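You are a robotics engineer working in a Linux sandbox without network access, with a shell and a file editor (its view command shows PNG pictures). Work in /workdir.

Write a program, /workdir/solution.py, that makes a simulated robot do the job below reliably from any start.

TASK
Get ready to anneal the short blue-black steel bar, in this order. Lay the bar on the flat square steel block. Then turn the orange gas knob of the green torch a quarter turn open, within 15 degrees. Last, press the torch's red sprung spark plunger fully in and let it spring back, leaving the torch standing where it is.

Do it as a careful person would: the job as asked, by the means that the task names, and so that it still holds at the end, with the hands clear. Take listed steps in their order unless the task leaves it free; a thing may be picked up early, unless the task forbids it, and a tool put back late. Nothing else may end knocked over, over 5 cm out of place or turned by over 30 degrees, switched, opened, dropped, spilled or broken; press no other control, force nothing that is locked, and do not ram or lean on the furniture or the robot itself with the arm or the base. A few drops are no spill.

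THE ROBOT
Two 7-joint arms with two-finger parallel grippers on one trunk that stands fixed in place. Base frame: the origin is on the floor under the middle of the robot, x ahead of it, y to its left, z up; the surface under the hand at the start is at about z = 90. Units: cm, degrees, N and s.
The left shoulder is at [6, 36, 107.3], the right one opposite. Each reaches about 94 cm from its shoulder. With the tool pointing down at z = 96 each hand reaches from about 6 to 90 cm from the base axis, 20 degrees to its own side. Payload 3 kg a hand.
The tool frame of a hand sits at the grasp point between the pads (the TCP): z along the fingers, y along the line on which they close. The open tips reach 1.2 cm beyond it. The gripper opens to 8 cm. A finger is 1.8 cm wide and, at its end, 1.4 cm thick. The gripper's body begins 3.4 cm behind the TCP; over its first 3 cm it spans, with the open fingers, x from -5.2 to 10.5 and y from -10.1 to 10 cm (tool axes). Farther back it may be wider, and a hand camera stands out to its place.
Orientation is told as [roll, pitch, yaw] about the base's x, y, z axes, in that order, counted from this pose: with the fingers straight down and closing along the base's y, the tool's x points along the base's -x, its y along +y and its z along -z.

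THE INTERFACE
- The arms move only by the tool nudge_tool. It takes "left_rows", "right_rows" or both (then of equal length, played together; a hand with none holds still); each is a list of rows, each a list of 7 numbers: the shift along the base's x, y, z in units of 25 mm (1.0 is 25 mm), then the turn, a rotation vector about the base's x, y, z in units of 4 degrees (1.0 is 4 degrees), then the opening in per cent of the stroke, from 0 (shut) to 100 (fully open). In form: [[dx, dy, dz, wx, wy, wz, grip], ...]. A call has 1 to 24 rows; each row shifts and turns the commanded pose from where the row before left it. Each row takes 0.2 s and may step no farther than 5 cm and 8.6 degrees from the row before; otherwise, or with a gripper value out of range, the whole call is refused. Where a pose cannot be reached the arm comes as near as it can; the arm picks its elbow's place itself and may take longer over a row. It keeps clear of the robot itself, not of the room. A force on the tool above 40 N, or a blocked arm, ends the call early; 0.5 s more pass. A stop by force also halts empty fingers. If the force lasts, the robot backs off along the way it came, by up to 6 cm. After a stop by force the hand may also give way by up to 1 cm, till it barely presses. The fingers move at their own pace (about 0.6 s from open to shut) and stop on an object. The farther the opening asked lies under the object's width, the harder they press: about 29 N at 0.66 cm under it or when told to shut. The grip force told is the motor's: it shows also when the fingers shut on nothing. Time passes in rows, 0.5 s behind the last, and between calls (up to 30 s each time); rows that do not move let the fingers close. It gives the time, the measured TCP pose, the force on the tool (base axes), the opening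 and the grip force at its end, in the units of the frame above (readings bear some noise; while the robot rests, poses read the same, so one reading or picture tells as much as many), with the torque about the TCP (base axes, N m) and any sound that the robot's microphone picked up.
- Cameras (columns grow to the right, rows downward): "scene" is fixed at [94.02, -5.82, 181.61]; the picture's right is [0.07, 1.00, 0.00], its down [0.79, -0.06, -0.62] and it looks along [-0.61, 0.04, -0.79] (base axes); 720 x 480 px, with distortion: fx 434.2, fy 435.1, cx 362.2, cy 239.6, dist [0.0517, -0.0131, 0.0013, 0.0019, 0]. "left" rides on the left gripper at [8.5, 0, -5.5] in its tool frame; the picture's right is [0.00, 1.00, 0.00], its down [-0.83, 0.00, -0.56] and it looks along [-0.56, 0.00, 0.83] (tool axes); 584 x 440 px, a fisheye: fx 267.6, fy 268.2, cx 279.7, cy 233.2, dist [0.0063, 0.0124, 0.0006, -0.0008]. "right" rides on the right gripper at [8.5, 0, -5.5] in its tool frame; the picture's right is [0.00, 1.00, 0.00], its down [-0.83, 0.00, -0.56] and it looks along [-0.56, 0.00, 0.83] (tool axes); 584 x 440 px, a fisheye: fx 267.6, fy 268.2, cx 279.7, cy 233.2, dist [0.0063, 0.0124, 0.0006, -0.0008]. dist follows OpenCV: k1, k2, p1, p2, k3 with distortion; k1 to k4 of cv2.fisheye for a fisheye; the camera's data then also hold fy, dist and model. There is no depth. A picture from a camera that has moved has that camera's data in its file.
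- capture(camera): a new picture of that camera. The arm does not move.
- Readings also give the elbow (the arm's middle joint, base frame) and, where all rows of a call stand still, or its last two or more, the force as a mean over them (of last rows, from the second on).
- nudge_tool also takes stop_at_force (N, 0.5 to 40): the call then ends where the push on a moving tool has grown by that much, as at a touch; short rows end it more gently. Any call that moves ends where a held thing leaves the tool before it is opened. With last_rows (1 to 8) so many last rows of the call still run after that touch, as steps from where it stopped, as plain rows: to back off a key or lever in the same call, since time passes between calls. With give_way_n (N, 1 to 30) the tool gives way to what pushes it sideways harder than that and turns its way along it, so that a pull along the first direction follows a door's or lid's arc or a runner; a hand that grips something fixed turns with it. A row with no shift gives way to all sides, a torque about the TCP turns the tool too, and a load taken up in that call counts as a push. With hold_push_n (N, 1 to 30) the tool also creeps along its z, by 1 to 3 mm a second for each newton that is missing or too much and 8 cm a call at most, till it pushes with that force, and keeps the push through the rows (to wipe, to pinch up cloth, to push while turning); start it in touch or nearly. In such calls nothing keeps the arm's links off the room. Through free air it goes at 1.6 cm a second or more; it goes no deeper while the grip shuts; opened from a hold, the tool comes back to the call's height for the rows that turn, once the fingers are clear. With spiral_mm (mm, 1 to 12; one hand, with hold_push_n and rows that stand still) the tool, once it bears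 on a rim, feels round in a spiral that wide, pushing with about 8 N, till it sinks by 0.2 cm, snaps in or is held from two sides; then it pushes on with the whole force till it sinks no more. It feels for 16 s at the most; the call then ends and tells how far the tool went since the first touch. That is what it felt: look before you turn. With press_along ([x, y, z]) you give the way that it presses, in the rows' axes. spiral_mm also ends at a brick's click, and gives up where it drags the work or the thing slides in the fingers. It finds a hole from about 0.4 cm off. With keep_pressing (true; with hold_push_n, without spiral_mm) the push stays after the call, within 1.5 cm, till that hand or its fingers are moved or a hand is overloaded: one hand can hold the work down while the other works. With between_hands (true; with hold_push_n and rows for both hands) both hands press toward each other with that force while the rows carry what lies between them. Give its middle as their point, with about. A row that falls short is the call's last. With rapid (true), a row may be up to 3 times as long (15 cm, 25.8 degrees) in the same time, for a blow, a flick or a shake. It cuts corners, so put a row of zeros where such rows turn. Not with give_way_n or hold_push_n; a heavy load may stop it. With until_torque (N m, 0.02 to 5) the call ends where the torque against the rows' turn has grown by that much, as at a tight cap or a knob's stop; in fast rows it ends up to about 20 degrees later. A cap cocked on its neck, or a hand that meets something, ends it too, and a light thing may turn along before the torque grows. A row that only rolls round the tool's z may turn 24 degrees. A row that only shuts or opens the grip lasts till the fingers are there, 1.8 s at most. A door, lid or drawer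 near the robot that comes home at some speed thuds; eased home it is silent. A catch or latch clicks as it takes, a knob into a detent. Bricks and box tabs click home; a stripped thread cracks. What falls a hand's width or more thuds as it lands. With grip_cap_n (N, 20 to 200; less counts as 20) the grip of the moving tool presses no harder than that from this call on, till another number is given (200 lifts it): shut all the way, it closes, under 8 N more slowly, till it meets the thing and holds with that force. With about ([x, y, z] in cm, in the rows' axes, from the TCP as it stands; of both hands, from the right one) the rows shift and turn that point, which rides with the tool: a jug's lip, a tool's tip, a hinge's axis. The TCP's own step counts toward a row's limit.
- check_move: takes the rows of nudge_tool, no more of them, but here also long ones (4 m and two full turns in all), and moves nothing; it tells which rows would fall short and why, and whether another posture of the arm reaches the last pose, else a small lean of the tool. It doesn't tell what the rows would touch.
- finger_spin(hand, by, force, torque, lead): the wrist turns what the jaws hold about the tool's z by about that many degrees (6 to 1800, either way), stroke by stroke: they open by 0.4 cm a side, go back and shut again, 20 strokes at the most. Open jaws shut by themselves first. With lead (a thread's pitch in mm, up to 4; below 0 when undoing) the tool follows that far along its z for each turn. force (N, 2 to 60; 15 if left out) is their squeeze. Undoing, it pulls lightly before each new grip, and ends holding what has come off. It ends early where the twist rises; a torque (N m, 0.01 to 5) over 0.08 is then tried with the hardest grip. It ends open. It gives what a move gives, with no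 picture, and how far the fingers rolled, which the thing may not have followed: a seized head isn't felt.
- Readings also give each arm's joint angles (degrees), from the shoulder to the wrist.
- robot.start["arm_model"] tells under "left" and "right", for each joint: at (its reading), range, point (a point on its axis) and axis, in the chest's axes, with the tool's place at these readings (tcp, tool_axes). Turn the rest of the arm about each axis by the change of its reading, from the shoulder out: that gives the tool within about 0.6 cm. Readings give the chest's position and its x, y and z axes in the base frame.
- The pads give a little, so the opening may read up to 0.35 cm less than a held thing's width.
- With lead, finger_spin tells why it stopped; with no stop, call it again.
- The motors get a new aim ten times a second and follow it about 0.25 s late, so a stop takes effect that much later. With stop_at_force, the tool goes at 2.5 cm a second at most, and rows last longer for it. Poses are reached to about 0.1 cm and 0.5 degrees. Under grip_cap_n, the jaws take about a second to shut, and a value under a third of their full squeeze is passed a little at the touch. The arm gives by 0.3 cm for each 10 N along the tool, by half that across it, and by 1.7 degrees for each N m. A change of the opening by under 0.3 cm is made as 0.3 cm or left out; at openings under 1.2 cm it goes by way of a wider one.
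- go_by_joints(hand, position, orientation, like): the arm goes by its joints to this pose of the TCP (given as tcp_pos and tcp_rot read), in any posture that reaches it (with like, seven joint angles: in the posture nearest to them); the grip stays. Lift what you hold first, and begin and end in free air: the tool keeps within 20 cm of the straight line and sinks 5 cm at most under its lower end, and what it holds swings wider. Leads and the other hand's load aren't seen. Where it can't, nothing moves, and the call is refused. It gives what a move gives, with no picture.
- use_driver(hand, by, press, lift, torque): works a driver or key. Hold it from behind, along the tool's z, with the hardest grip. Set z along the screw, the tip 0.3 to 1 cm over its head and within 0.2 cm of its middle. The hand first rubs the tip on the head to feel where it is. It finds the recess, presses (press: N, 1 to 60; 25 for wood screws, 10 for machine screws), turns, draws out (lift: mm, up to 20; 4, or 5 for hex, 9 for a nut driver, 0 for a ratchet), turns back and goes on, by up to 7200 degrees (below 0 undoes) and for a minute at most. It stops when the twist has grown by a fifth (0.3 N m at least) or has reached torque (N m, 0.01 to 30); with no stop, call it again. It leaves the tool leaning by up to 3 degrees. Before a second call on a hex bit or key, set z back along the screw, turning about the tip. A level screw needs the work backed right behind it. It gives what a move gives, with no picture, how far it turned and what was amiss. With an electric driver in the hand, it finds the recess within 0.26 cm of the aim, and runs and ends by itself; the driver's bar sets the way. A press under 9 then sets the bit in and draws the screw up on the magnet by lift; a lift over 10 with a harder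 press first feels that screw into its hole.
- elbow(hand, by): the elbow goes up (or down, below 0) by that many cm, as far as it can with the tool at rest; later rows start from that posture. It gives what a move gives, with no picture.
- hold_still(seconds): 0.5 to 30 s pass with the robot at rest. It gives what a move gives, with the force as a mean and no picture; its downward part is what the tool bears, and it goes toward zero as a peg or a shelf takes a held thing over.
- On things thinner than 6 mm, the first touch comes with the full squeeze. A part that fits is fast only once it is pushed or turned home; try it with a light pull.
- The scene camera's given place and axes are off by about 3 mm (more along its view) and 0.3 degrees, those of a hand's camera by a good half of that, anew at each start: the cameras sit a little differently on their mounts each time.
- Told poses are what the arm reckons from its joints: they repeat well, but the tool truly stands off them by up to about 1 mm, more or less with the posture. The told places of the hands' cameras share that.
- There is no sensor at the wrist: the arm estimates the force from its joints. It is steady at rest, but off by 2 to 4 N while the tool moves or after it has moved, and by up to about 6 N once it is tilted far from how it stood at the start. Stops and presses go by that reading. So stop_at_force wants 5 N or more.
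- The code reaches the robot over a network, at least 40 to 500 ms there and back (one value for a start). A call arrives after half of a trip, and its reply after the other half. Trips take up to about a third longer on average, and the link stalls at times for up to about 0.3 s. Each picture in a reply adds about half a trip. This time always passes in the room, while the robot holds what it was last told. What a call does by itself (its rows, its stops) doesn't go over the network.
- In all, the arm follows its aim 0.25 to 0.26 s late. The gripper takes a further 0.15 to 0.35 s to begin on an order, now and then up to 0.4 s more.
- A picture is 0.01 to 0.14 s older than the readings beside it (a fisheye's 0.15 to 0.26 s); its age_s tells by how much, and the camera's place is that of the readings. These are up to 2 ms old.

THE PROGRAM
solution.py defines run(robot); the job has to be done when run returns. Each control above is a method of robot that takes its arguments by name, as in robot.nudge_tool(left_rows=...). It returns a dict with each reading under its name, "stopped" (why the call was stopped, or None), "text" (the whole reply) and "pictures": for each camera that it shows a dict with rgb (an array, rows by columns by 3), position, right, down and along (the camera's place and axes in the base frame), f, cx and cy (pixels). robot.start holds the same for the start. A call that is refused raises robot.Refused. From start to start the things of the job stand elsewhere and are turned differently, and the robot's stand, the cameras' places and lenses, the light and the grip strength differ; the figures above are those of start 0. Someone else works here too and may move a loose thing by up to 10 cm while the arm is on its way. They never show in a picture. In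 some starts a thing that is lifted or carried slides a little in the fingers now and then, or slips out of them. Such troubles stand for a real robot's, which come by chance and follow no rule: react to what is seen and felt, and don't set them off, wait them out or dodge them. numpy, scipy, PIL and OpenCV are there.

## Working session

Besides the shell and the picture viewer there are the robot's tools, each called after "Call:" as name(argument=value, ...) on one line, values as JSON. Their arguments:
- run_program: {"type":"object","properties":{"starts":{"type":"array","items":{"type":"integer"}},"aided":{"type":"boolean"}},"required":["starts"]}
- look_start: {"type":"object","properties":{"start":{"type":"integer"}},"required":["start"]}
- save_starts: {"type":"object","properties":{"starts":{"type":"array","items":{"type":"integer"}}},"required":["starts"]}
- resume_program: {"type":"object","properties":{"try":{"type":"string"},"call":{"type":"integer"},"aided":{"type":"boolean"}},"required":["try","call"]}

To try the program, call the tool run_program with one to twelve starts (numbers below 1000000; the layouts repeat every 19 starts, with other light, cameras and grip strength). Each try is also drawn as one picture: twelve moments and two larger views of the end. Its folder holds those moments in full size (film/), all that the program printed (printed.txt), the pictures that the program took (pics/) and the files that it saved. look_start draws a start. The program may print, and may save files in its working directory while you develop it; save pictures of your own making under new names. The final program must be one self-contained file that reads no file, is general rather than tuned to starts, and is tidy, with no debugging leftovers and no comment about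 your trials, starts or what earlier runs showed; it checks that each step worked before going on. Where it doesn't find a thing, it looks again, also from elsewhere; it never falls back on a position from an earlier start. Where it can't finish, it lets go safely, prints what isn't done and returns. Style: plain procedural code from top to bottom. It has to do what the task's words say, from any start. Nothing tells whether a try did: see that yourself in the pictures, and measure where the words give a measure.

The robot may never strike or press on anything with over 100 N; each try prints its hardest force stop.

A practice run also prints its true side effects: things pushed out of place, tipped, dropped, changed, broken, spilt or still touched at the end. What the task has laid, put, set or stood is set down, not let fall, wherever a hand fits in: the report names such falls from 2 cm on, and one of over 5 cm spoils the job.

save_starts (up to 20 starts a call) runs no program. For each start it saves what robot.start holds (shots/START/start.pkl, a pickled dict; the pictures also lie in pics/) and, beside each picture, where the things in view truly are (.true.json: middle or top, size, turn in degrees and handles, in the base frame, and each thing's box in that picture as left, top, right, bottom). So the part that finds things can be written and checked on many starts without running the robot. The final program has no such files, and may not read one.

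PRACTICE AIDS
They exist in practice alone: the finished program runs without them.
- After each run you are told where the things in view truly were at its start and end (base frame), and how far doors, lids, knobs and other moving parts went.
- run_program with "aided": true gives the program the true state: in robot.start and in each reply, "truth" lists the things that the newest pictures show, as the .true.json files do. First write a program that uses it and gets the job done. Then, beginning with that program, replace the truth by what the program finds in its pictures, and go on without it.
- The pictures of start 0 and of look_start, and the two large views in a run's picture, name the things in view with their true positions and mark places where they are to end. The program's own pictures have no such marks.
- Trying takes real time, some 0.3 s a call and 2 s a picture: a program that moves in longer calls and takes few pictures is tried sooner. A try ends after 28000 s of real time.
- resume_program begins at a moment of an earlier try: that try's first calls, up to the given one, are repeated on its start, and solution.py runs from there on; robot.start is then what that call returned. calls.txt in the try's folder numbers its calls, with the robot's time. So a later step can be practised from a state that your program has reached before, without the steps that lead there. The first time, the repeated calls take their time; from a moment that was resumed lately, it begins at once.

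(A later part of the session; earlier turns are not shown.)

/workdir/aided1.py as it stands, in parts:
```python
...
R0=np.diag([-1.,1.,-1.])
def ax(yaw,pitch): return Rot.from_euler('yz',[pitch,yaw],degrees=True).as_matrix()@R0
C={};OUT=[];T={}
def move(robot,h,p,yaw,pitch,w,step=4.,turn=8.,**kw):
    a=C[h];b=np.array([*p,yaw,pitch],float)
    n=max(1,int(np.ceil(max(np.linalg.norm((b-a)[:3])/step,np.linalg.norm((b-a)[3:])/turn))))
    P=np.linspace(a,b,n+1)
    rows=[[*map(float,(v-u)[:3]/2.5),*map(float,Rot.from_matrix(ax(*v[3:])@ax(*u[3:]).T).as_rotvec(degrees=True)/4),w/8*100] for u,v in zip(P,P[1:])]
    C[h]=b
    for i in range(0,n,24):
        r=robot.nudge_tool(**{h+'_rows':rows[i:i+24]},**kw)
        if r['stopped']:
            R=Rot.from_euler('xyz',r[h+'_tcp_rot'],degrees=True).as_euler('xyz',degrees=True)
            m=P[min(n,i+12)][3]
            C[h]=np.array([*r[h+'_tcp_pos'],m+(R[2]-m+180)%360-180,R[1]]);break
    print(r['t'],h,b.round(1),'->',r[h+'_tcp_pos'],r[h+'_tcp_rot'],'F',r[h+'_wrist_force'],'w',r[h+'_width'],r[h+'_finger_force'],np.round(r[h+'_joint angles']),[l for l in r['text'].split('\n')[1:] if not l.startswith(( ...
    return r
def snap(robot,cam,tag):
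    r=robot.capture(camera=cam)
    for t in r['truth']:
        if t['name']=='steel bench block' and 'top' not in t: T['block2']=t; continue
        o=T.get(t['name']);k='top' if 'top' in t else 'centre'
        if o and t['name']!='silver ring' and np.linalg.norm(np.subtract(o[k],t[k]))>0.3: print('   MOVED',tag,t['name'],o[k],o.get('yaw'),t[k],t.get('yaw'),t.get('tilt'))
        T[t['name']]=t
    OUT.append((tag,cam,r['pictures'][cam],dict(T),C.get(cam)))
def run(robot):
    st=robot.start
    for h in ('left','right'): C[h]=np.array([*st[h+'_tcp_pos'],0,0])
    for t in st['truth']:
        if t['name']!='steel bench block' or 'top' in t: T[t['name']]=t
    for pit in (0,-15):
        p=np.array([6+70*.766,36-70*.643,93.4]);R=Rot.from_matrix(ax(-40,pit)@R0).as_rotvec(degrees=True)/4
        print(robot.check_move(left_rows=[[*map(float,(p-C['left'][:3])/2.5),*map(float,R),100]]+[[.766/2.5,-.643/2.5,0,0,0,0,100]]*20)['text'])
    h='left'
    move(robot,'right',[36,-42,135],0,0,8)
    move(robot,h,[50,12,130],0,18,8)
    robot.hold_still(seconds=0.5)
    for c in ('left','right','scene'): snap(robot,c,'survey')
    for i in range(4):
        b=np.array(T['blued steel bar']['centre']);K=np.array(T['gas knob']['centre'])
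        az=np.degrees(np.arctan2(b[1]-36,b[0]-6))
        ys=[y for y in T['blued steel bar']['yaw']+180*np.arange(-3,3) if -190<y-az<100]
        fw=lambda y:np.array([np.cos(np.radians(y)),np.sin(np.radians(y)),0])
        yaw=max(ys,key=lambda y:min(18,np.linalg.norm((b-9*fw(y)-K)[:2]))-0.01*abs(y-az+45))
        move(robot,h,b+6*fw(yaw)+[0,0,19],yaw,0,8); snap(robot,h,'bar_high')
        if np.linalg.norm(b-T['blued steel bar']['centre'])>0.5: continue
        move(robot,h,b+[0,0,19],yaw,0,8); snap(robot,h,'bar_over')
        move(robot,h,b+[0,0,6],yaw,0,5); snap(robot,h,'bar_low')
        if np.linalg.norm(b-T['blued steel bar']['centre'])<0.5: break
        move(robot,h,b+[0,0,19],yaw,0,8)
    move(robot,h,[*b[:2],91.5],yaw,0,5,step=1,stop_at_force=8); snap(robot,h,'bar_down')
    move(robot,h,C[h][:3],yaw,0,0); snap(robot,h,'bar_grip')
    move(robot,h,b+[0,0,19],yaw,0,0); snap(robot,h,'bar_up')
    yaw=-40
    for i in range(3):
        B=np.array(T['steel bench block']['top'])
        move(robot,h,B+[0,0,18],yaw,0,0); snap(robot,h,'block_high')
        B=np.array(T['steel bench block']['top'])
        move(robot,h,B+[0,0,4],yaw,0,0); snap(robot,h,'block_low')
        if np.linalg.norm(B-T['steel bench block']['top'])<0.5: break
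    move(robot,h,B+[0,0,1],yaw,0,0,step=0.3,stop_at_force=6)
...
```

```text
start 12: the program ran to its end; ended at 85 s after 67 calls; force stops 0; side effects: none; picture: runs/005_start12/film.png
truly, at the start (base frame, cm): blued steel bar middle [31.0, 26.9, 90.7], turned -78.0 degrees; steel bench block top [54.3, -1.4, 92.0], turned -79.0 degrees; gas knob middle [40.5, -10.0, 105.6], turned to 0.0 degrees (shut 0.0, open 90.0); spark button middle [40.5, -7.3, 102.5], slid to -0.0 (shut 0.0, open 0.5); butane torch middle [40.5, -11.7, 97.2], turned -90.0 degrees; binding wire spool middle [56.0, -22.5, 92.5], turned -90.0 degrees
truly, at the end (base frame, cm): blued steel bar middle [54.3, -1.4, 92.7], turned -40.0 degrees; steel bench block top [54.3, -1.4, 92.0], turned -79.0 degrees; gas knob middle [40.6, -10.1, 105.6], turned to 90.0 degrees (shut 0.0, open 90.0); spark button middle [40.8, -7.4, 102.5], slid to -0.0 (shut 0.0, open 0.5); butane torch middle [40.5, -11.8, 97.2], turned -94.0 degrees; steel bench block middle [54.3, -1.4, 91.0], turned -73.0 degrees; binding wire spool middle [56.0, -22.5, 92.5], turned -90.0 degrees; silver ring middle [54.3, -31.3, 90.6], turned -90.0 degrees
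truly, parts that move: gas knob turns from 0 (shut) to 90 (open) degrees: 0 at the start, 0 to 90 on the way, 90 at the end; spark button slides from 0 (shut) to 5 (open) mm: -0 at the start, -0 to 5.1 on the way, -0 at the end; chain-nose pliers handle turns from 0 (shut) to 28 (open) degrees: 0 at the start, 0 to 0 on the way, 0 at the end
106.16] [0.1, -0.1, -89.8] F [-1.2, -0.3, -2.1] w 7.99 0.0 [113.  10. -63. 114.  11.  62. -44.] []
59.6 left [ 40.5 -10.  109.6 -90.    0. ] -> [40.47, -10.06, 109.59] [0.2, -0.2, -89.8] F [-1.5, 0.9, -2.6] w 7.99 0.0 [114.   8. -63. 110.   7.  66. -42.] []
61.4 left [ 40.5 -10.  109.6 -90.   15. ] -> [40.52, -9.93, 109.6] [0.0, 14.6, -89.7] F [-1.0, -0.2, -0.1] w 7.99 0.1 [109.  21. -62.  98.   8.  83. -44.] []
65.2 left [  40.5   -9.9  109.6 -180.    15. ] -> [40.5, -9.87, 109.55] [0.2, 15.1, -179.8] F [-0.7, 0.3, 0.4] w 7.99 0.0 [ 111.   -2.  -54.  118.  -17.   55. -114.] []
67.6 left [  32.    -9.6  109.8 -180.    55. ] -> [32.01, -9.59, 109.81] [0.5, 54.9, -179.6] F [-1.3, -0.9, 0.7] w 7.99 0.0 [112. -12. -36. 134. -72.  65. -64.] []
69.3 left [  35.1   -9.6  104.2 -180.    55. ] -> [35.05, -9.47, 104.24] [0.1, 54.9, -179.8] F [-0.6, -1.5, -0.4] w 7.99 0.0 [109.  -4. -39. 135. -75.  55. -60.] []
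71.8 left [  39.2   -9.6  101.4 -180.    55. ] -> [39.08, -9.5, 101.31] [0.1, 54.9, -179.9] F [-1.7, -0.8, 1.6] w 7.99 0.0 [105.   3. -42. 133. -77.  47. -58.] []
72.9 left [  39.4   -9.6  101.7 -180.    55. ] -> [39.35, -9.51, 101.68] [0.1, 54.9, -179.8] F [-2.0, -0.1, 0.5] w 7.99 0.2 [104.   3. -42. 133. -77.  47. -59.] []
74.7 left [  39.4   -9.6  101.7 -180.    55. ] -> [39.35, -9.51, 101.67] [0.1, 54.9, -179.9] F [-2.1, 0.0, 0.2] w 6.39 0.1 [104.   3. -42. 133. -77.  47. -59.] []
76.7 left [  39.4   -9.6  101.7 -180.    55. ] -> [39.34, -9.53, 101.68] [0.0, 54.9, 180.0] F [-2.2, -0.5, 0.5] w 4.84 40.7 [104.   3. -42. 133. -77.  47. -59.] ['heard: click']
78.7 left [  39.4   -9.6  101.7 -180.    55. ] -> [39.35, -9.52, 101.67] [-0.1, 54.9, 180.0] F [-2.2, 0.1, 0.1] w 8.0 0.0 [104.   3. -42. 133. -77.  47. -59.] []
   MOVED pinch_open gas knob [40.5, -9.7, 105.6] None [40.6, -10.1, 105.6] None None
   MOVED pinch_open spark button [40.5, -7.5, 102.5] None [40.8, -7.4, 102.5] None None
   MOVED pinch_open butane torch [40.5, -11.5, 97.3] -90.0 [40.5, -11.8, 97.2] -94.0 0
80.3 left [  39.2   -9.6  101.4 -180.    55. ] -> [39.13, -9.48, 101.37] [-0.1, 54.9, 179.9] F [-1.5, -0.3, 1.2] w 8.0 0.0 [105.   3. -42. 133. -77.  47. -58.] []
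82.2 left [  31.8   -9.6  106.5 -180.    55. ] -> [31.77, -9.49, 106.42] [0.0, 54.9, 180.0] F [-1.2, -1.6, -0.5] w 8.0 0.0 [113.  -9. -38. 136. -73.  62. -61.] []
84.5 left [  36.5   -3.9  120.6 -180.    15. ] -> [36.42, -3.84, 120.55] [0.3, 14.7, -179.8] F [-1.4, 0.0, -0.5] w 8.0 0.0 [ 116.  -27.  -49.  117.  -34.   78. -103.] []

start 13: the program ran to its end; ended at 75 s after 67 calls; force stops 0; side effects: none; picture: runs/005_start13/film.png
truly, at the start (base frame, cm): blued steel bar middle [49.6, 37.0, 90.7], turned 20.0 degrees; steel bench block top [66.8, 14.1, 92.0], turned 166.0 degrees; gas knob middle [50.5, -5.0, 105.6], turned to 0.0 degrees (shut 0.0, open 90.0); spark button middle [50.5, -2.3, 102.5], slid to -0.0 (shut 0.0, open 0.5); butane torch middle [50.5, -6.7, 97.2], turned -90.0 degrees
truly, at the end (base frame, cm): blued steel bar middle [66.8, 14.1, 92.7], turned -40.0 degrees; steel bench block top [66.8, 14.1, 92.0], turned 166.0 degrees; gas knob middle [50.8, -4.0, 105.6], turned to 90.0 degrees (shut 0.0, open 90.0); spark button middle [51.2, -1.3, 102.5], slid to -0.0 (shut 0.0, open 0.5); butane torch middle [50.6, -5.7, 97.2], turned -98.0 degrees; steel bench block middle [66.8, 14.1, 91.0], turned 172.0 degrees; binding wire spool middle [66.0, -17.5, 92.5], turned -90.0 degrees; silver ring middle [64.3, -26.3, 90.6], turned -90.0 degrees
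truly, parts that move: gas knob turns from 0 (shut) to 90 (open) degrees: 0 at the start, 0 to 90 on the way, 90 at the end; spark button slides from 0 (shut) to 5 (open) mm: -0 at the start, -0 to 4.8 on the way, -0 at the end; chain-nose pliers handle turns from 0 (shut) to 28 (open) degrees: 0 at the start, 0 to 0 on the way, 0 at the end
] []
55.0 left [ 50.5  -5.  109.6 -90.   15. ] -> [50.46, -5.01, 109.55] [0.2, 14.9, -89.9] F [0.8, -0.8, 0.4] w 8.01 0.0 [ 26.  17.  23.  92. -16.  84. -38.] []
58.3 left [  50.4   -4.9  109.6 -180.    15. ] -> [50.36, -4.82, 109.54] [-0.1, 15.1, 179.7] F [1.7, 0.2, -0.1] w 8.01 0.1 [  18.    4.   28.  114.  -16.   53. -127.] []
60.3 left [  41.9   -4.6  109.8 -180.    55. ] -> [41.92, -4.5, 109.84] [-0.3, 55.2, 179.6] F [1.8, 0.4, 1.1] w 8.01 0.1 [ 16. -14.  38. 138. -66.  38. -74.] []
61.6 left [  45.    -4.6  104.2 -180.    55. ] -> [44.83, -4.56, 104.25] [-0.4, 55.1, 179.5] F [0.3, 1.6, 0.6] w 8.01 0.1 [ 13.  -3.  40. 135. -81.  40. -64.] []
63.6 left [  49.1   -4.6  101.4 -180.    55. ] -> [48.94, -4.55, 101.3] [-0.5, 55.1, 179.5] F [1.7, -0.4, 0.0] w 8.01 0.0 [ 12.   6.  38. 131. -90.  41. -60.] []
64.5 left [  49.3   -4.6  101.7 -180.    55. ] -> [49.23, -4.53, 101.73] [-0.3, 55.0, 179.6] F [0.6, -1.1, 0.5] w 8.01 0.0 [ 12.   5.  38. 130. -89.  41. -60.] []
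66.2 left [  49.3   -4.6  101.7 -180.    55. ] -> [49.22, -4.53, 101.71] [-0.4, 55.1, 179.5] F [0.6, -1.1, 0.5] w 6.39 0.1 [ 12.   5.  38. 130. -89.  41. -60.] []
68.0 left [  49.3   -4.6  101.7 -180.    55. ] -> [49.23, -4.54, 101.68] [-0.2, 55.2, 179.7] F [0.5, -0.6, -0.5] w 4.53 19.8 [ 12.   5.  38. 130. -89.  41. -60.] ['heard: click, click']
   MOVED pinch_shut gas knob [50.4, -4.9, 105.6] None [50.7, -4.9, 105.8] None None
   MOVED pinch_shut spark button [50.4, -2.2, 102.5] None [50.9, -2.5, 102.8] None None
   MOVED pinch_shut butane torch [50.4, -6.6, 97.2] -90.0 [50.4, -6.1, 97.4] -95.0 4
69.6 left [  49.3   -4.6  101.7 -180.    55. ] -> [49.21, -4.54, 101.66] [-0.3, 55.1, 179.7] F [1.8, -0.5, -1.8] w 8.01 0.0 [ 12.   5.  38. 130. -89.  41. -60.] []
   MOVED pinch_open gas knob [50.7, -4.9, 105.8] None [50.8, -3.9, 105.6] None None
   MOVED pinch_open spark button [50.9, -2.5, 102.8] None [51.2, -1.3, 102.5] None None
   MOVED pinch_open butane torch [50.4, -6.1, 97.4] -95.0 [50.6, -5.7, 97.3] -98.0 0
70.7 left [  49.1   -4.6  101.4 -180.    55. ] -> [48.95, -4.51, 101.35] [-0.2, 55.2, 179.7] F [1.0, 1.1, 0.7] w 8.01 0.1 [ 12.   6.  38. 131. -90.  41. -59.] []
72.4 left [  41.7   -4.6  106.5 -180.    55. ] -> [41.67, -4.49, 106.43] [-0.1, 55.1, 179.8] F [2.2, -0.1, 0.1] w 8.01 0.0 [ 16. -10.  40. 138. -73.  39. -67.] []
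74.4 left [  46.4    1.1  120.6 -180.    15. ] -> [46.22, 1.15, 120.67] [0.1, 14.9, 179.8] F [3.3, -1.6, 0.5] w 8.01 0.0 [  27.  -13.   15.  116.   -7.   66. -135.] []

start 14: the program ran to its end; ended at 75 s after 67 calls; force stops 0; side effects: none; picture: runs/005_start14/film.png
truly, at the start (base frame, cm): blued steel bar middle [34.3, 9.3, 90.7], turned -10.0 degrees; steel bench block top [62.4, 3.4, 92.0], turned -132.0 degrees; gas knob middle [45.5, -5.0, 105.6], turned to 0.0 degrees (shut 0.0, open 90.0); spark button middle [45.5, -2.3, 102.5], slid to -0.0 (shut 0.0, open 0.5); butane torch middle [45.5, -6.7, 97.2], turned -90.0 degrees
truly, at the end (base frame, cm): blued steel bar middle [62.4, 3.4, 92.7], turned -40.0 degrees; steel bench block top [62.4, 3.4, 92.0], turned -132.0 degrees; gas knob middle [45.6, -4.1, 105.6], turned to 89.6 degrees (shut 0.0, open 90.0); spark button middle [45.8, -1.4, 102.5], slid to -0.0 (shut 0.0, open 0.5); butane torch middle [45.5, -5.8, 97.2], turned -94.0 degrees; steel bench block middle [62.4, 3.4, 91.0], turned -126.0 degrees; binding wire spool middle [61.0, -17.5, 92.5], turned -90.0 degrees; silver ring middle [59.3, -26.3, 90.6], turned -90.0 degrees
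truly, parts that move: gas knob turns from 0 (shut) to 90 (open) degrees: 0 at the start, 0 to 89.7 on the way, 89.6 at the end; spark button slides from 0 (shut) to 5 (open) mm: -0 at the start, -0 to 4.4 on the way, -0 at the end; chain-nose pliers handle turns from 0 (shut) to 28 (open) degrees: 0 at the start, 0 to 0 on the way, 0 at the end
] []
54.0 left [ 45.5  -5.  109.6 -90.   15. ] -> [45.46, -5.0, 109.63] [0.1, 15.0, -90.1] F [2.3, -2.1, 0.6] w 8.01 0.0 [ 28.  10.  24. 101. -14.  82. -36.] []
57.5 left [  45.5   -5.   109.6 -180.    15. ] -> [45.48, -5.01, 109.56] [0.0, 15.0, 179.7] F [1.9, -1.8, -0.5] w 8.01 0.1 [  24.   -3.   25.  121.  -13.   52. -125.] []
59.5 left [  37.    -4.7  109.8 -180.    55. ] -> [37.05, -4.69, 109.74] [0.3, 55.4, -179.7] F [2.2, -1.1, -0.4] w 8.01 0.0 [ 19. -20.  41. 142. -60.  40. -74.] []
61.0 left [  40.1   -4.7  104.2 -180.    55. ] -> [39.94, -4.67, 104.21] [0.3, 55.3, -179.8] F [0.8, -1.5, -0.2] w 8.01 0.1 [ 13. -10.  45. 140. -75.  40. -62.] []
63.2 left [  44.2   -4.6  101.4 -180.    55. ] -> [44.1, -4.61, 101.29] [0.2, 55.2, -179.8] F [1.3, -2.6, -0.3] w 8.01 0.0 [ 10.   0.  44. 136. -86.  42. -57.] []
64.2 left [  44.4   -4.6  101.7 -180.    55. ] -> [44.31, -4.67, 101.61] [0.3, 55.2, -179.8] F [1.2, -1.5, -0.2] w 8.01 0.0 [ 10.  -0.  44. 136. -85.  42. -58.] []
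65.7 left [  44.4   -4.6  101.7 -180.    55. ] -> [44.3, -4.66, 101.59] [-0.6, 55.1, 179.5] F [0.9, -1.7, -0.6] w 6.4 0.1 [ 10.  -0.  44. 136. -85.  42. -59.] []
67.6 left [  44.4   -4.6  101.7 -180.    55. ] -> [44.34, -4.67, 101.58] [-0.2, 55.2, 179.9] F [2.3, -1.1, -0.3] w 4.49 43.6 [ 10.   0.  44. 136. -85.  42. -58.] ['heard: click']
   MOVED pinch_shut gas knob [45.5, -5.0, 105.6] None [45.8, -5.0, 105.7] None None
   MOVED pinch_shut spark button [45.5, -2.3, 102.5] None [46.0, -2.5, 102.8] None None
   MOVED pinch_shut butane torch [45.5, -6.7, 97.2] -90.0 [45.6, -6.2, 97.3] -95.0 3
69.4 left [  44.4   -4.6  101.7 -180.    55. ] -> [44.36, -4.65, 101.68] [-0.3, 55.2, 179.8] F [1.9, -2.4, -1.1] w 7.99 0.0 [ 10.  -0.  44. 136. -85.  42. -58.] []
   MOVED pinch_open gas knob [45.8, -5.0, 105.7] None [45.6, -4.1, 105.6] None None
   MOVED pinch_open spark button [46.0, -2.5, 102.8] None [45.8, -1.3, 102.5] None None
   MOVED pinch_open butane torch [45.6, -6.2, 97.3] -95.0 [45.5, -5.8, 97.3] -94.0 0
70.7 left [  44.2   -4.6  101.4 -180.    55. ] -> [44.11, -4.61, 101.3] [-0.2, 55.2, 179.8] F [0.9, -2.0, -0.9] w 7.99 0.0 [ 10.   0.  44. 136. -86.  42. -58.] []
72.4 left [  36.8   -4.7  106.5 -180.    55. ] -> [36.78, -4.62, 106.46] [-0.1, 55.2, 179.9] F [2.3, -2.3, 0.2] w 7.99 0.0 [ 17. -17.  44. 143. -66.  40. -68.] []
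74.4 left [  41.5    1.   120.6 -180.    15. ] -> [41.33, 0.99, 120.55] [0.1, 15.0, 179.5] F [0.2, -1.3, -0.5] w 7.99 0.0 [  34.  -18.   13.  121.   -7.   66. -132.] []

start 15: the program ran to its end; ended at 69 s after 67 calls; force stops 0; side effects: none; picture: runs/005_start15/film.png
truly, at the start (base frame, cm): blued steel bar middle [37.2, -2.0, 90.7], turned 125.0 degrees; steel bench block top [63.6, -11.9, 92.0], turned 69.0 degrees; gas knob middle [45.5, -10.0, 105.6], turned to 0.0 degrees (shut 0.0, open 90.0); spark button middle [45.5, -7.3, 102.5], slid to -0.0 (shut 0.0, open 0.5)
truly, at the end (base frame, cm): blued steel bar middle [63.6, -12.0, 92.7], turned 140.0 degrees; steel bench block top [63.6, -11.9, 92.0], turned 69.0 degrees; gas knob middle [45.5, -10.3, 105.6], turned to 89.9 degrees (shut 0.0, open 90.0); spark button middle [45.6, -7.6, 102.5], slid to -0.0 (shut 0.0, open 0.5); butane torch middle [45.5, -12.0, 97.2], turned -92.0 degrees; steel bench block middle [63.6, -11.9, 91.0], turned 75.0 degrees; binding wire spool middle [61.0, -22.5, 92.5], turned -90.0 degrees; silver ring middle [59.3, -31.3, 90.6], turned -90.0 degrees
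truly, parts that move: gas knob turns from 0 (shut) to 90 (open) degrees: 0 at the start, 0 to 89.9 on the way, 89.9 at the end; spark button slides from 0 (shut) to 5 (open) mm: -0 at the start, -0 to 5.1 on the way, -0 at the end; chain-nose pliers handle turns from 0 (shut) to 28 (open) degrees: 0 at the start, 0 to 0 on the way, 0 at the end
06.18] [-0.1, 0.1, -90.0] F [-1.3, 0.5, 0.9] w 7.96 0.1 [ 28.  11.  23. 106.  -5.  64. -37.] []
48.4 left [ 45.5 -10.  109.6 -90.    0. ] -> [45.47, -10.01, 109.56] [-0.1, 0.1, -90.0] F [-0.2, 1.1, -0.9] w 7.96 0.0 [ 28.  10.  23. 103.  -4.  68. -38.] []
49.6 left [ 45.5 -10.  109.6 -90.   15. ] -> [45.44, -9.98, 109.6] [0.1, 14.9, -89.9] F [-1.1, 1.2, -0.3] w 7.96 0.0 [ 33.  18.  22.  90. -15.  86. -32.] []
52.8 left [  45.4  -10.   109.6 -180.    15. ] -> [45.35, -9.96, 109.62] [0.0, 14.8, 179.8] F [-0.8, 0.3, -0.8] w 7.96 0.1 [  24.    5.   29.  112.  -17.   56. -119.] []
54.9 left [  36.9   -9.7  109.8 -180.    55. ] -> [36.84, -9.58, 109.82] [0.4, 55.0, -179.7] F [-0.6, 0.3, 0.7] w 7.96 0.1 [ 28.  -9.  38. 133. -65.  49. -71.] []
56.1 left [  40.    -9.6  104.2 -180.    55. ] -> [39.9, -9.63, 104.25] [0.4, 54.9, -179.6] F [0.3, -0.1, 0.7] w 7.96 0.1 [ 25.   0.  38. 132. -76.  49. -62.] []
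58.0 left [  44.1   -9.6  101.4 -180.    55. ] -> [43.96, -9.64, 101.37] [0.4, 54.9, -179.7] F [-0.3, -1.1, 0.9] w 7.96 0.1 [ 24.   7.  35. 128. -84.  48. -59.] []
58.9 left [  44.3   -9.6  101.7 -180.    55. ] -> [44.27, -9.61, 101.74] [0.4, 54.9, -179.7] F [0.2, 0.9, 0.4] w 7.96 0.0 [ 24.   7.  35. 128. -84.  48. -60.] []
60.3 left [  44.3   -9.6  101.7 -180.    55. ] -> [44.24, -9.65, 101.69] [0.4, 54.9, -179.7] F [0.6, -0.3, 1.0] w 6.36 0.0 [ 24.   7.  35. 128. -84.  48. -60.] []
62.0 left [  44.3   -9.6  101.7 -180.    55. ] -> [44.24, -9.62, 101.7] [-0.2, 55.0, 179.9] F [-1.1, -0.9, -0.3] w 4.81 40.9 [ 24.   7.  35. 128. -84.  48. -60.] ['heard: click, click']
   MOVED pinch_shut spark button [45.4, -7.2, 102.5] None [45.6, -7.7, 102.5] None None
63.7 left [  44.3   -9.6  101.7 -180.    55. ] -> [44.24, -9.62, 101.7] [-0.1, 55.0, 179.9] F [-0.5, -0.3, -0.2] w 8.0 0.1 [ 24.   7.  35. 128. -84.  48. -60.] []
   MOVED pinch_open gas knob [45.5, -9.9, 105.6] None [45.5, -10.3, 105.6] None None
   MOVED pinch_open butane torch [45.4, -11.6, 97.3] -92.0 [45.5, -12.0, 97.2] -92.0 0
64.7 left [  44.1   -9.6  101.4 -180.    55. ] -> [43.94, -9.66, 101.34] [-0.1, 55.0, 179.9] F [-0.3, -0.3, -0.2] w 8.0 0.2 [ 24.   8.  35. 128. -84.  49. -59.] []
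66.4 left [  36.7   -9.7  106.5 -180.    55. ] -> [36.62, -9.67, 106.45] [-0.2, 55.0, 179.9] F [0.4, -0.6, 1.4] w 8.0 0.1 [ 27.  -5.  39. 134. -70.  50. -65.] []
68.3 left [  41.4   -4.   120.6 -180.    15. ] -> [41.28, -3.96, 120.65] [0.1, 15.1, -179.8] F [-0.4, 0.1, 0.0] w 8.0 0.0 [  32.  -12.   18.  114.   -8.   68. -127.] []

start 17: the program ran to its end; ended at 70 s after 67 calls; force stops 0; side effects: none; picture: runs/005_start17/film.png
truly, at the start (base frame, cm): blued steel bar middle [43.0, 29.0, 90.7], turned 107.0 degrees; steel bench block top [58.0, 8.1, 92.0], turned -16.0 degrees; gas knob middle [45.5, -5.0, 105.6], turned to 0.0 degrees (shut 0.0, open 90.0); spark button middle [45.5, -2.3, 102.5], slid to -0.0 (shut 0.0, open 0.5); butane torch middle [45.5, -6.7, 97.2], turned -90.0 degrees; binding wire spool middle [61.0, -17.5, 92.5], turned -90.0 degrees
truly, at the end (base frame, cm): blued steel bar middle [58.0, 8.1, 92.7], turned 140.0 degrees; steel bench block top [58.0, 8.1, 92.0], turned -16.0 degrees; gas knob middle [45.7, -5.0, 105.6], turned to 89.6 degrees (shut 0.0, open 90.0); spark button middle [45.8, -2.3, 102.5], slid to -0.0 (shut 0.0, open 0.5); butane torch middle [45.5, -6.7, 97.2], turned -94.0 degrees; steel bench block middle [58.0, 8.1, 91.0], turned -10.0 degrees; binding wire spool middle [61.0, -17.5, 92.5], turned -90.0 degrees; silver ring middle [59.3, -26.3, 90.6], turned -90.0 degrees
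truly, parts that move: gas knob turns from 0 (shut) to 90 (open) degrees: 0 at the start, 0 to 89.6 on the way, 89.6 at the end; spark button slides from 0 (shut) to 5 (open) mm: -0 at the start, -0 to 5.1 on the way, -0 at the end; chain-nose pliers handle turns from 0 (shut) to 28 (open) degrees: 0 at the start, 0 to 0 on the way, 0 at the end
37.2 [ 28.   4.  18. 115.  -1.  61. -43.] []
48.3 left [ 45.5  -5.  106.2 -90.    0. ] -> [45.5, -4.95, 106.15] [0.1, -0.3, -90.0] F [-0.6, -1.3, 1.9] w 8.01 0.1 [ 28.   4.  18. 115.  -1.  61. -43.] []
49.1 left [ 45.5  -5.  109.6 -90.    0. ] -> [45.46, -4.95, 109.58] [0.1, -0.3, -90.0] F [1.6, 0.2, -0.4] w 8.01 0.0 [ 28.   2.  18. 112.  -1.  65. -43.] []
50.4 left [ 45.5  -5.  109.6 -90.   15. ] -> [45.43, -5.03, 109.6] [0.2, 14.9, -89.7] F [2.2, -2.0, 0.5] w 8.01 0.0 [ 31.  10.  20. 101. -13.  82. -36.] []
53.7 left [  45.5   -4.9  109.6 -180.    15. ] -> [45.51, -4.86, 109.56] [0.0, 14.9, -179.8] F [0.6, 0.6, 1.0] w 8.01 0.0 [  28.   -3.   21.  121.  -13.   52. -124.] []
55.5 left [  37.    -4.6  109.8 -180.    55. ] -> [37.03, -4.56, 109.78] [1.0, 54.9, -179.1] F [0.9, 2.0, -0.7] w 8.01 0.0 [ 25. -19.  36. 142. -62.  41. -73.] []
56.8 left [  40.1   -4.6  104.2 -180.    55. ] -> [39.95, -4.54, 104.24] [0.8, 54.8, -179.2] F [0.5, 1.4, 2.4] w 8.01 0.1 [ 20.  -9.  38. 140. -75.  41. -62.] []
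58.9 left [  44.2   -4.6  101.4 -180.    55. ] -> [44.09, -4.43, 101.34] [0.8, 54.7, -179.2] F [1.7, 1.1, 0.0] w 8.01 0.1 [ 18.  -0.  36. 136. -85.  41. -58.] []
59.7 left [  44.4   -4.6  101.7 -180.    55. ] -> [44.32, -4.54, 101.65] [0.7, 54.7, -179.3] F [1.6, 0.0, 0.2] w 8.01 0.1 [ 18.  -0.  36. 136. -85.  41. -58.] []
61.2 left [  44.4   -4.6  101.7 -180.    55. ] -> [44.31, -4.53, 101.64] [0.7, 54.8, -179.3] F [1.6, 0.1, 0.3] w 6.41 0.0 [ 18.  -0.  36. 136. -85.  41. -58.] []
63.0 left [  44.4   -4.6  101.7 -180.    55. ] -> [44.31, -4.51, 101.63] [0.3, 54.8, -179.5] F [0.2, -1.4, 0.3] w 4.84 37.0 [ 18.  -0.  36. 136. -84.  41. -58.] ['heard: click']
64.6 left [  44.4   -4.6  101.7 -180.    55. ] -> [44.31, -4.51, 101.63] [0.3, 54.8, -179.5] F [0.5, -1.3, 0.1] w 8.01 0.1 [ 18.  -0.  36. 136. -84.  41. -58.] []
   MOVED pinch_open gas knob [45.5, -4.7, 105.6] None [45.7, -5.0, 105.6] None None
   MOVED pinch_open spark button [45.5, -2.5, 102.5] None [45.8, -2.3, 102.5] None None
65.7 left [  44.2   -4.6  101.4 -180.    55. ] -> [44.05, -4.49, 101.24] [0.2, 54.7, -179.6] F [2.9, 0.0, 1.0] w 8.01 0.1 [ 18.  -0.  36. 136. -85.  42. -58.] []
67.3 left [  36.8   -4.6  106.5 -180.    55. ] -> [36.73, -4.52, 106.47] [0.3, 54.7, -179.5] F [2.3, 1.8, 0.5] w 8.01 0.1 [ 24. -15.  38. 143. -67.  41. -67.] []
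69.4 left [  41.5    1.1  120.6 -180.    15. ] -> [41.46, 1.15, 120.57] [0.4, 14.6, -179.9] F [1.0, 1.7, 1.9] w 8.01 0.1 [  38.  -18.    9.  121.   -8.   67. -131.] []

start 18: the program ran to its end; ended at 78 s after 67 calls; force stops 0; side effects: none; picture: runs/005_start18/film.png
truly, at the start (base frame, cm): blued steel bar middle [42.6, 21.8, 90.7], turned -51.0 degrees; steel bench block top [55.5, -9.6, 92.0], turned -178.0 degrees; gas knob middle [40.5, -10.0, 105.6], turned to 0.0 degrees (shut 0.0, open 90.0); spark button middle [40.5, -7.3, 102.5], slid to -0.0 (shut 0.0, open 0.5); butane torch middle [40.5, -11.7, 97.2], turned -90.0 degrees; binding wire spool middle [56.0, -22.5, 92.5], turned -90.0 degrees
truly, at the end (base frame, cm): blued steel bar middle [55.5, -9.5, 92.7], turned -40.0 degrees; steel bench block top [55.5, -9.6, 92.0], turned -178.0 degrees; gas knob middle [40.6, -10.1, 105.6], turned to 89.6 degrees (shut 0.0, open 90.0); spark button middle [40.6, -7.3, 102.5], slid to -0.0 (shut 0.0, open 0.5); butane torch middle [40.6, -11.8, 97.2], turned -90.0 degrees; steel bench block middle [55.5, -9.6, 91.0], turned -172.0 degrees; binding wire spool middle [56.0, -22.5, 92.5], turned -90.0 degrees; silver ring middle [54.3, -31.3, 90.6], turned -90.0 degrees
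truly, parts that move: gas knob turns from 0 (shut) to 90 (open) degrees: 0 at the start, 0 to 89.6 on the way, 89.6 at the end; spark button slides from 0 (shut) to 5 (open) mm: -0 at the start, -0 to 5 on the way, -0 at the end; chain-nose pliers handle turns from 0 (shut) to 28 (open) degrees: 0 at the start, 0 to 0 on the way, 0 at the end
27.   6.  27. 114.  -3.  61. -35.] []
53.7 left [ 40.5 -10.  106.2 -90.    0. ] -> [40.56, -9.91, 106.14] [0.2, -0.3, -89.9] F [0.8, -0.2, 1.0] w 8.01 0.0 [ 27.   6.  27. 114.  -3.  61. -35.] []
54.7 left [ 40.5 -10.  109.6 -90.    0. ] -> [40.56, -9.95, 109.58] [0.0, -0.1, -89.9] F [0.1, -1.2, -1.2] w 8.01 0.1 [ 27.   4.  27. 110.  -2.  66. -35.] []
56.3 left [ 40.5 -10.  109.6 -90.   15. ] -> [40.54, -9.92, 109.55] [-0.1, 14.6, -89.8] F [0.1, -0.3, 0.6] w 8.01 0.0 [ 31.  13.  28.  98. -13.  84. -28.] []
59.8 left [  40.6  -10.1  109.6 -180.    15. ] -> [40.71, -10.03, 109.54] [0.0, 15.1, 180.0] F [0.2, -1.1, 0.7] w 8.01 0.2 [  25.   -0.   31.  118.  -15.   55. -116.] []
62.0 left [  32.1   -9.8  109.8 -180.    55. ] -> [32.23, -9.7, 109.76] [0.8, 55.0, -179.0] F [2.0, 0.1, 1.6] w 8.01 0.1 [ 26. -14.  45. 135. -59.  51. -70.] []
63.6 left [  35.2   -9.8  104.2 -180.    55. ] -> [35.19, -9.69, 104.21] [0.7, 54.9, -179.0] F [0.4, 1.8, 1.0] w 8.01 0.1 [ 22.  -4.  46. 135. -71.  50. -61.] []
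65.8 left [  39.3   -9.8  101.4 -180.    55. ] -> [39.31, -9.73, 101.31] [0.7, 54.8, -179.0] F [0.0, 1.8, 1.7] w 8.01 0.0 [ 20.   4.  44. 132. -80.  51. -57.] []
66.7 left [  39.5   -9.8  101.7 -180.    55. ] -> [39.59, -9.66, 101.65] [0.7, 54.7, -179.1] F [-1.1, 1.3, -0.3] w 8.01 0.1 [ 20.   4.  44. 132. -80.  50. -58.] []
68.5 left [  39.5   -9.8  101.7 -180.    55. ] -> [39.57, -9.67, 101.65] [0.7, 54.8, -179.1] F [-1.0, 1.2, 0.0] w 6.39 0.1 [ 20.   4.  44. 132. -80.  50. -58.] []
70.4 left [  39.5   -9.8  101.7 -180.    55. ] -> [39.56, -9.67, 101.66] [0.4, 54.8, -179.6] F [1.2, 1.4, 0.2] w 4.85 31.0 [ 20.   4.  44. 132. -80.  50. -58.] ['heard: click']
   MOVED pinch_shut spark button [40.6, -7.3, 102.5] None [40.6, -7.7, 102.5] None None
72.1 left [  39.5   -9.8  101.7 -180.    55. ] -> [39.56, -9.67, 101.66] [0.4, 54.8, -179.6] F [0.7, 1.6, 0.0] w 8.01 0.0 [ 20.   4.  44. 132. -80.  50. -58.] []
   MOVED pinch_open spark button [40.6, -7.7, 102.5] None [40.6, -7.3, 102.5] None None
73.5 left [  39.3   -9.8  101.4 -180.    55. ] -> [39.32, -9.77, 101.34] [0.5, 54.8, -179.6] F [0.7, 1.3, 1.9] w 8.01 0.1 [ 20.   4.  44. 132. -80.  50. -57.] []
75.2 left [  31.9   -9.8  106.5 -180.    55. ] -> [31.99, -9.67, 106.5] [0.4, 54.8, -179.7] F [1.3, 1.2, 0.3] w 8.01 0.0 [ 25. -10.  47. 136. -64.  51. -65.] []
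77.6 left [  36.6   -4.1  120.6 -180.    15. ] -> [36.64, -4.08, 120.58] [0.1, 14.9, -179.9] F [0.1, 0.0, 0.4] w 8.01 0.1 [  35.  -17.   19.  119.   -7.   68. -124.] []
```

```bash
cd /workdir; head -3 runs/005_start0/printed.txt | cut -c1-300; grep -h "MOVED" runs/005*/printed.txt | grep -v "pinch\|blued" | head; grep  "MOVED bar_[hol]\|stopped\|thud" runs/005*/printed.txt | cut -c1-330| head -8; python3 -c "
import pickle,cv2,numpy as np
rows=[]
for s in (14,0):
    v={t:p for t,c,p,T,C in pickle.load(open(f'runs/005_start{s}/views.pkl','rb'))}
    rows.append(np.hstack([cv2.resize(np.clip(v[k]['rgb'][170:400,140:430,::-1]*1.5,0,255).astype(np.uint8),None,fx=2,fy=2,interpolation=cv2.INTER_CUBIC) for k in ('pinch_near','pinch_in','pinch_shut')]))
cv2.imwrite('v/a.png',np.vstack(rows))
"
```

```text
left hand would fall short: row 12, 13, 14, 15, 16, 17, 18, 19, 20, 21 (row 12: the arm is stretched; short by 0.7 cm and 0.0 degrees; no clear posture reaches the last pose from here)
left hand would fall short: row 17, 18, 19, 20, 21 (row 17: the arm is stretched; short by 0.4 cm and 0.0 degrees; no clear posture reaches the last pose from here)
1.8 right [ 36. -42. 135.   0.   0.] -> [35.94, -42.03, 134.99] [0.3, 0.0, 0.1] F [-0.6, 1.2, -1.9] w 8.0 0.1 [  4. -39.  -9. 112.  -5. 106.  -4.] []
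runs/005_start0/printed.txt:27.9 left [ 63.6  -3.2  93.  -40.    0. ] -> [63.51, -3.18, 93.59] [0.1, 0.4, -40.2] F [0.0, 1.4, 1.2] w 1.48 29.0 [35. 34. -1. 90.  0. 56. -6.] ["stopped in row 10 (left hand): the force on the tool changed by as much as was asked; the commanded pose now lies on the row's line, as far along as the to
runs/005_start10/printed.txt:30.6 left [ 59.3   0.2  93.  -40.    0. ] -> [59.29, 0.19, 93.61] [0.0, 0.1, -40.1] F [0.7, -0.2, -0.9] w 1.48 31.9 [ 30.  25.   4. 105.  -2.  50.  -5.] ["stopped in row 10 (left hand): the force on the tool changed by as much as was asked; the commanded pose now lies on the row's line, as far along 
runs/005_start12/printed.txt:31.4 left [ 54.3  -1.4  93.  -40.    0. ] -> [54.35, -1.44, 93.99] [-0.1, 0.1, -40.2] F [-0.1, 1.1, -0.3] w 1.47 40.7 [ 87.  31. -54. 111.  31.  54. -23.] ["stopped in row 10 (left hand): the force on the tool changed by as much as was asked; the commanded pose now lies on the row's line, as far alon
runs/005_start13/printed.txt:27.6 left [ 66.8  14.1  93.  -40.    0. ] -> [66.83, 14.09, 93.48] [0.1, 0.0, -40.0] F [0.8, -0.9, 0.8] w 1.5 20.2 [ 10.  26.  11. 104.  -6.  50. -16.] ["stopped in row 10 (left hand): the force on the tool changed by as much as was asked; the commanded pose now lies on the row's line, as far along a
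runs/005_start14/printed.txt:27.0 left [ 62.4   3.4  93.  -40.    0. ] -> [62.47, 3.4, 94.06] [0.0, 0.0, -39.9] F [0.7, -1.4, -1.0] w 1.45 44.8 [ 18.  26.  13. 102.  -8.  52.  -5.] ["stopped in row 9 (left hand): the force on the tool changed by as much as was asked; the commanded pose now lies on the row's line, as far along as
runs/005_start15/printed.txt:24.9 left [ 63.6 -11.9  93.  -40.    0. ] -> [63.59, -11.92, 93.41] [-0.1, 0.1, -40.0] F [0.0, -0.9, 0.4] w 1.47 41.0 [ 32.  46.  12.  72. -10.  64.   4.] ["stopped in row 10 (left hand): the force on the tool changed by as much as was asked; the commanded pose now lies on the row's line, as far alon
runs/005_start17/printed.txt:25.0 left [ 58.    8.1  93.  -40.    0. ] -> [58.01, 8.08, 93.5] [0.1, 0.1, -40.3] F [-0.3, -0.4, 1.0] w 1.48 36.7 [ 20.  17.   9. 118.  -4.  46. -10.] ["stopped in row 10 (left hand): the force on the tool changed by as much as was asked; the commanded pose now lies on the row's line, as far along a
runs/005_start18/printed.txt:28.6 left [ 55.5  -9.6  93.  -40.    0. ] -> [55.38, -9.66, 93.56] [0.2, 0.0, -40.3] F [0.8, -0.1, 0.5] w 1.48 31.2 [ 27.  31.  18.  97. -12.  54.  10.] ["stopped in row 10 (left hand): the force on the tool changed by as much as was asked; the commanded pose now lies on the row's line, as far along 
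```

View /workdir/v/a.png

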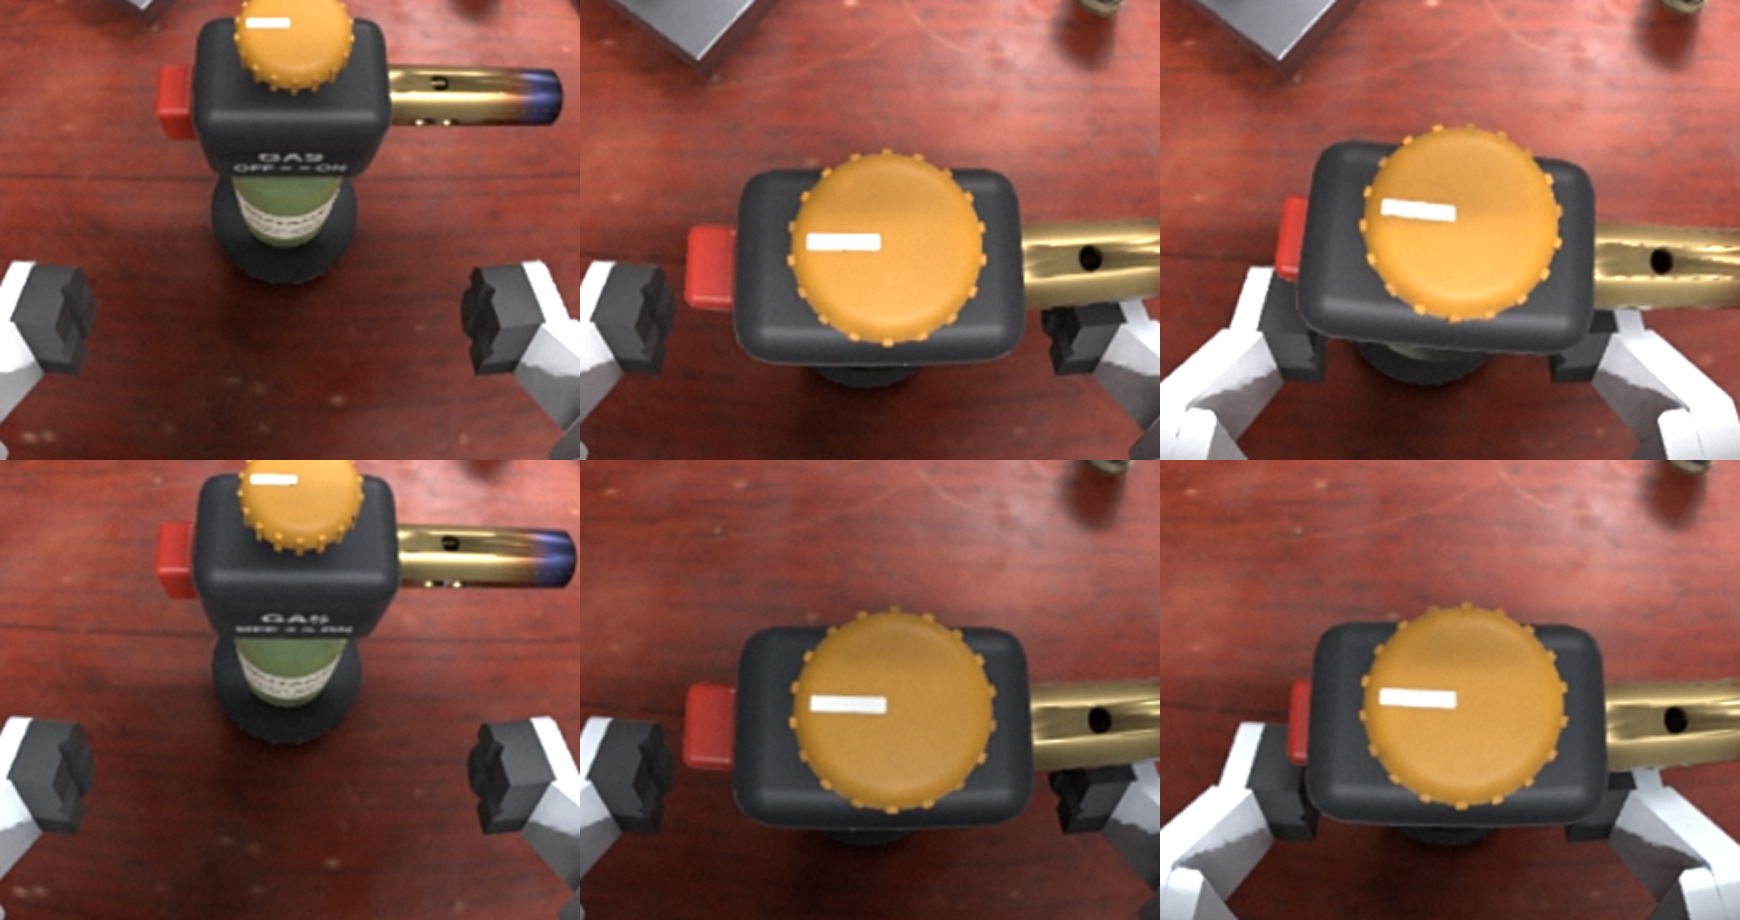

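```bash
cd /workdir; python3 - <<'E'
s=open('aided1.py').read()
head=s[:s.index('def run(robot)')]
head=head.replace("def ax(yaw,pitch): return Rot.from_euler('yz',[pitch,yaw],degrees=True).as_matrix()@R0","def ax(yaw,pitch,roll=0): return Rot.from_euler('zyz',[roll,pitch,yaw],degrees=True).as_matrix()@R0")
head=head.replace("step=4.,turn=8.,**kw","step=4.,turn=8.,roll=0,**kw").replace("[*p,yaw,pitch]","[*p,yaw,pitch,roll]").replace("R[1]]);break","R[1]]);C[h]=b;break")
head=head.replace("    print(r['t']","    if 0:print(r['t']").replace("if o and t['name']","if 0 and t['name']")
open('head2.py','w').write(head)
open('solution.py','w').write(head+'''
def run(robot):
    st=robot.start;h='left';f=open('log.txt','w')
    for g in ('left','right'): C[g]=np.array([*st[g+'_tcp_pos'],0,0,0])
    for t in st['truth']: T[t['name']]=t
    move(robot,'right',[36,-42,135],0,0,8)
    K=np.array(T['gas knob']['centre'])
    move(robot,h,K+[0,0,8],-180,15,8)
    move(robot,h,K+[-8,0,4],-180,55,8)
    for pitch,s in ((55,0),(55,0.4),(68,0.3)):
      for roll in (0,5,10):
        for off in (1.35,1.6,1.85,2.1,2.35):
            if off>1.9+roll*.09: continue
            K=np.array(T['gas knob']['centre']); ty=np.array(T['spark button']['axis']); yaw=np.degrees(np.arctan2(ty[1],ty[0]))-90
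            if K[2]<105: return
            R=ax(yaw,pitch);a=R[:,2];n=-R[:,0]
            P=K+[0,0,-2.5]-0.3*ty+(off-2.45*np.sin(np.radians(roll)))*n+s*a
            rl=roll if (ax(yaw,pitch,roll)[:,1]@n)*(R[:,1]@ty)>0 else -roll
            move(robot,h,P-2*a+.5*n,yaw,pitch,6.6,roll=rl,step=1)
            move(robot,h,P+.5*n,yaw,pitch,6.6,roll=rl,step=1)
            move(robot,h,P,yaw,pitch,6.2,roll=rl)
            r=move(robot,h,P,yaw,pitch,0,roll=rl); snap(robot,h,'x')
            A=(T['spark button']['now'],np.round(np.degrees(np.hypot(*T['gas knob']['axis'][:2])),1).item(),np.round(T['gas knob']['centre']-K,1))
            move(robot,h,P,yaw,pitch,6.6,roll=rl)
            move(robot,h,P-2*a+.7*n,yaw,pitch,7,roll=rl,step=1); snap(robot,h,'x')
            t2=T['spark button']['axis']
            print(pitch,s,roll,off,'w',r['left_width'],r['left_finger_force'],r.get('heard'),*A,'after',np.round(T['gas knob']['centre']-K,1),round(np.degrees(np.arctan2(t2[1],t2[0]))-90-yaw),file=f,flush=True)
''')
E
```

```text
(no output)
```

Call:
run_program(starts=[13,14], aided=true)

```text
start 13: the program ran to its end; ended at 101 s after 76 calls; force stops 0; side effects: torch tipped; torch was pushed out of place; picture: runs/006_start13/film.png
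truly, at the start (base frame, cm): blued steel bar middle [49.6, 37.0, 90.7], turned 20.0 degrees; steel bench block top [66.8, 14.1, 92.0], turned 166.0 degrees; gas knob middle [50.5, -5.0, 105.6], turned to 0.0 degrees (shut 0.0, open 90.0); spark button middle [50.5, -2.3, 102.5], slid to -0.0 (shut 0.0, open 0.5); butane torch middle [50.5, -6.7, 97.2], turned -90.0 degrees
truly, at the end (base frame, cm): blued steel bar middle [49.6, 37.0, 90.7], turned 20.0 degrees; steel bench block top [66.8, 14.1, 92.0], turned 166.0 degrees; gas knob middle [62.2, -3.1, 93.1], turned to 0.0 degrees (shut 0.0, open 90.0); butane torch middle [54.1, -5.1, 95.0], turned 15.0 degrees; binding wire spool middle [66.0, -17.5, 92.5], turned -90.0 degrees; steel bench block middle [66.8, 14.1, 91.0], turned 172.0 degrees; silver ring middle [64.3, -26.3, 90.6], turned -90.0 degrees; silver ring middle [63.5, -28.7, 90.6], turned -90.0 degrees; silver ring middle [66.7, -26.3, 90.6], turned -90.0 degrees; parts dish middle [65.5, -28.0, 90.9], turned -90.0 degrees; hand file middle [73.0, -27.5, 91.1], turned -86.0 degrees; silver ring middle [65.5, -30.1, 90.6], turned -90.0 degrees; silver ring middle [67.5, -28.7, 90.6], turned -90.0 degrees; medium doming die middle [66.0, 32.0, 92.6], turned -90.0 degrees; pendant blank middle [66.5, -39.0, 90.1], turned -90.0 degrees; chain-nose pliers handle middle [83.6, 10.5, 90.4], turned to 0.0 degrees (shut 0.0, open 28.0)
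truly, parts that move: gas knob turns from 0 (shut) to 90 (open) degrees: 0 at the start, 0 to 0 on the way, 0 at the end; spark button slides from 0 (shut) to 5 (open) mm: -0 at the start, -0 to 5 on the way, 0.3 at the end; chain-nose pliers handle turns from 0 (shut) to 28 (open) degrees: 0 at the start, 0 to 0 on the way, 0 at the end

start 14: the program ran to its end; ended at 340 s after 291 calls; force stops 0; side effects: torch was pushed out of place; picture: runs/006_start14/film.png
truly, at the start (base frame, cm): blued steel bar middle [34.3, 9.3, 90.7], turned -10.0 degrees; steel bench block top [62.4, 3.4, 92.0], turned -132.0 degrees; gas knob middle [45.5, -5.0, 105.6], turned to 0.0 degrees (shut 0.0, open 90.0); spark button middle [45.5, -2.3, 102.5], slid to -0.0 (shut 0.0, open 0.5); butane torch middle [45.5, -6.7, 97.2], turned -90.0 degrees
truly, at the end (base frame, cm): blued steel bar middle [34.3, 9.3, 90.7], turned -10.0 degrees; steel bench block top [62.4, 3.4, 92.0], turned -132.0 degrees; gas knob middle [33.8, 0.1, 105.6], turned to 0.0 degrees (shut 0.0, open 90.0); spark button middle [36.2, 1.4, 102.5], slid to -0.0 (shut 0.0, open 0.5); butane torch middle [32.3, -0.7, 97.2], turned -152.0 degrees; steel bench block middle [62.4, 3.4, 91.0], turned -126.0 degrees; binding wire spool middle [61.0, -17.5, 92.5], turned -90.0 degrees; silver ring middle [59.3, -26.3, 90.6], turned -90.0 degrees; medium doming die middle [61.0, 32.0, 92.6], turned -90.0 degrees; silver ring middle [58.5, -28.7, 90.6], turned -90.0 degrees; silver ring middle [61.7, -26.3, 90.6], turned -90.0 degrees; parts dish middle [60.5, -28.0, 90.9], turned -90.0 degrees; hand file middle [68.0, -27.5, 91.1], turned -86.0 degrees; silver ring middle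 [60.5, -30.1, 90.6], turned -90.0 degrees; silver ring middle [62.5, -28.6, 90.6], turned -90.0 degrees
truly, parts that move: gas knob turns from 0 (shut) to 90 (open) degrees: 0 at the start, 0 to 0 on the way, 0 at the end; spark button slides from 0 (shut) to 5 (open) mm: -0 at the start, -0 to 5.1 on the way, -0 at the end; chain-nose pliers handle turns from 0 (shut) to 28 (open) degrees: 0 at the start, 0 to 0 on the way, 0 at the end
```

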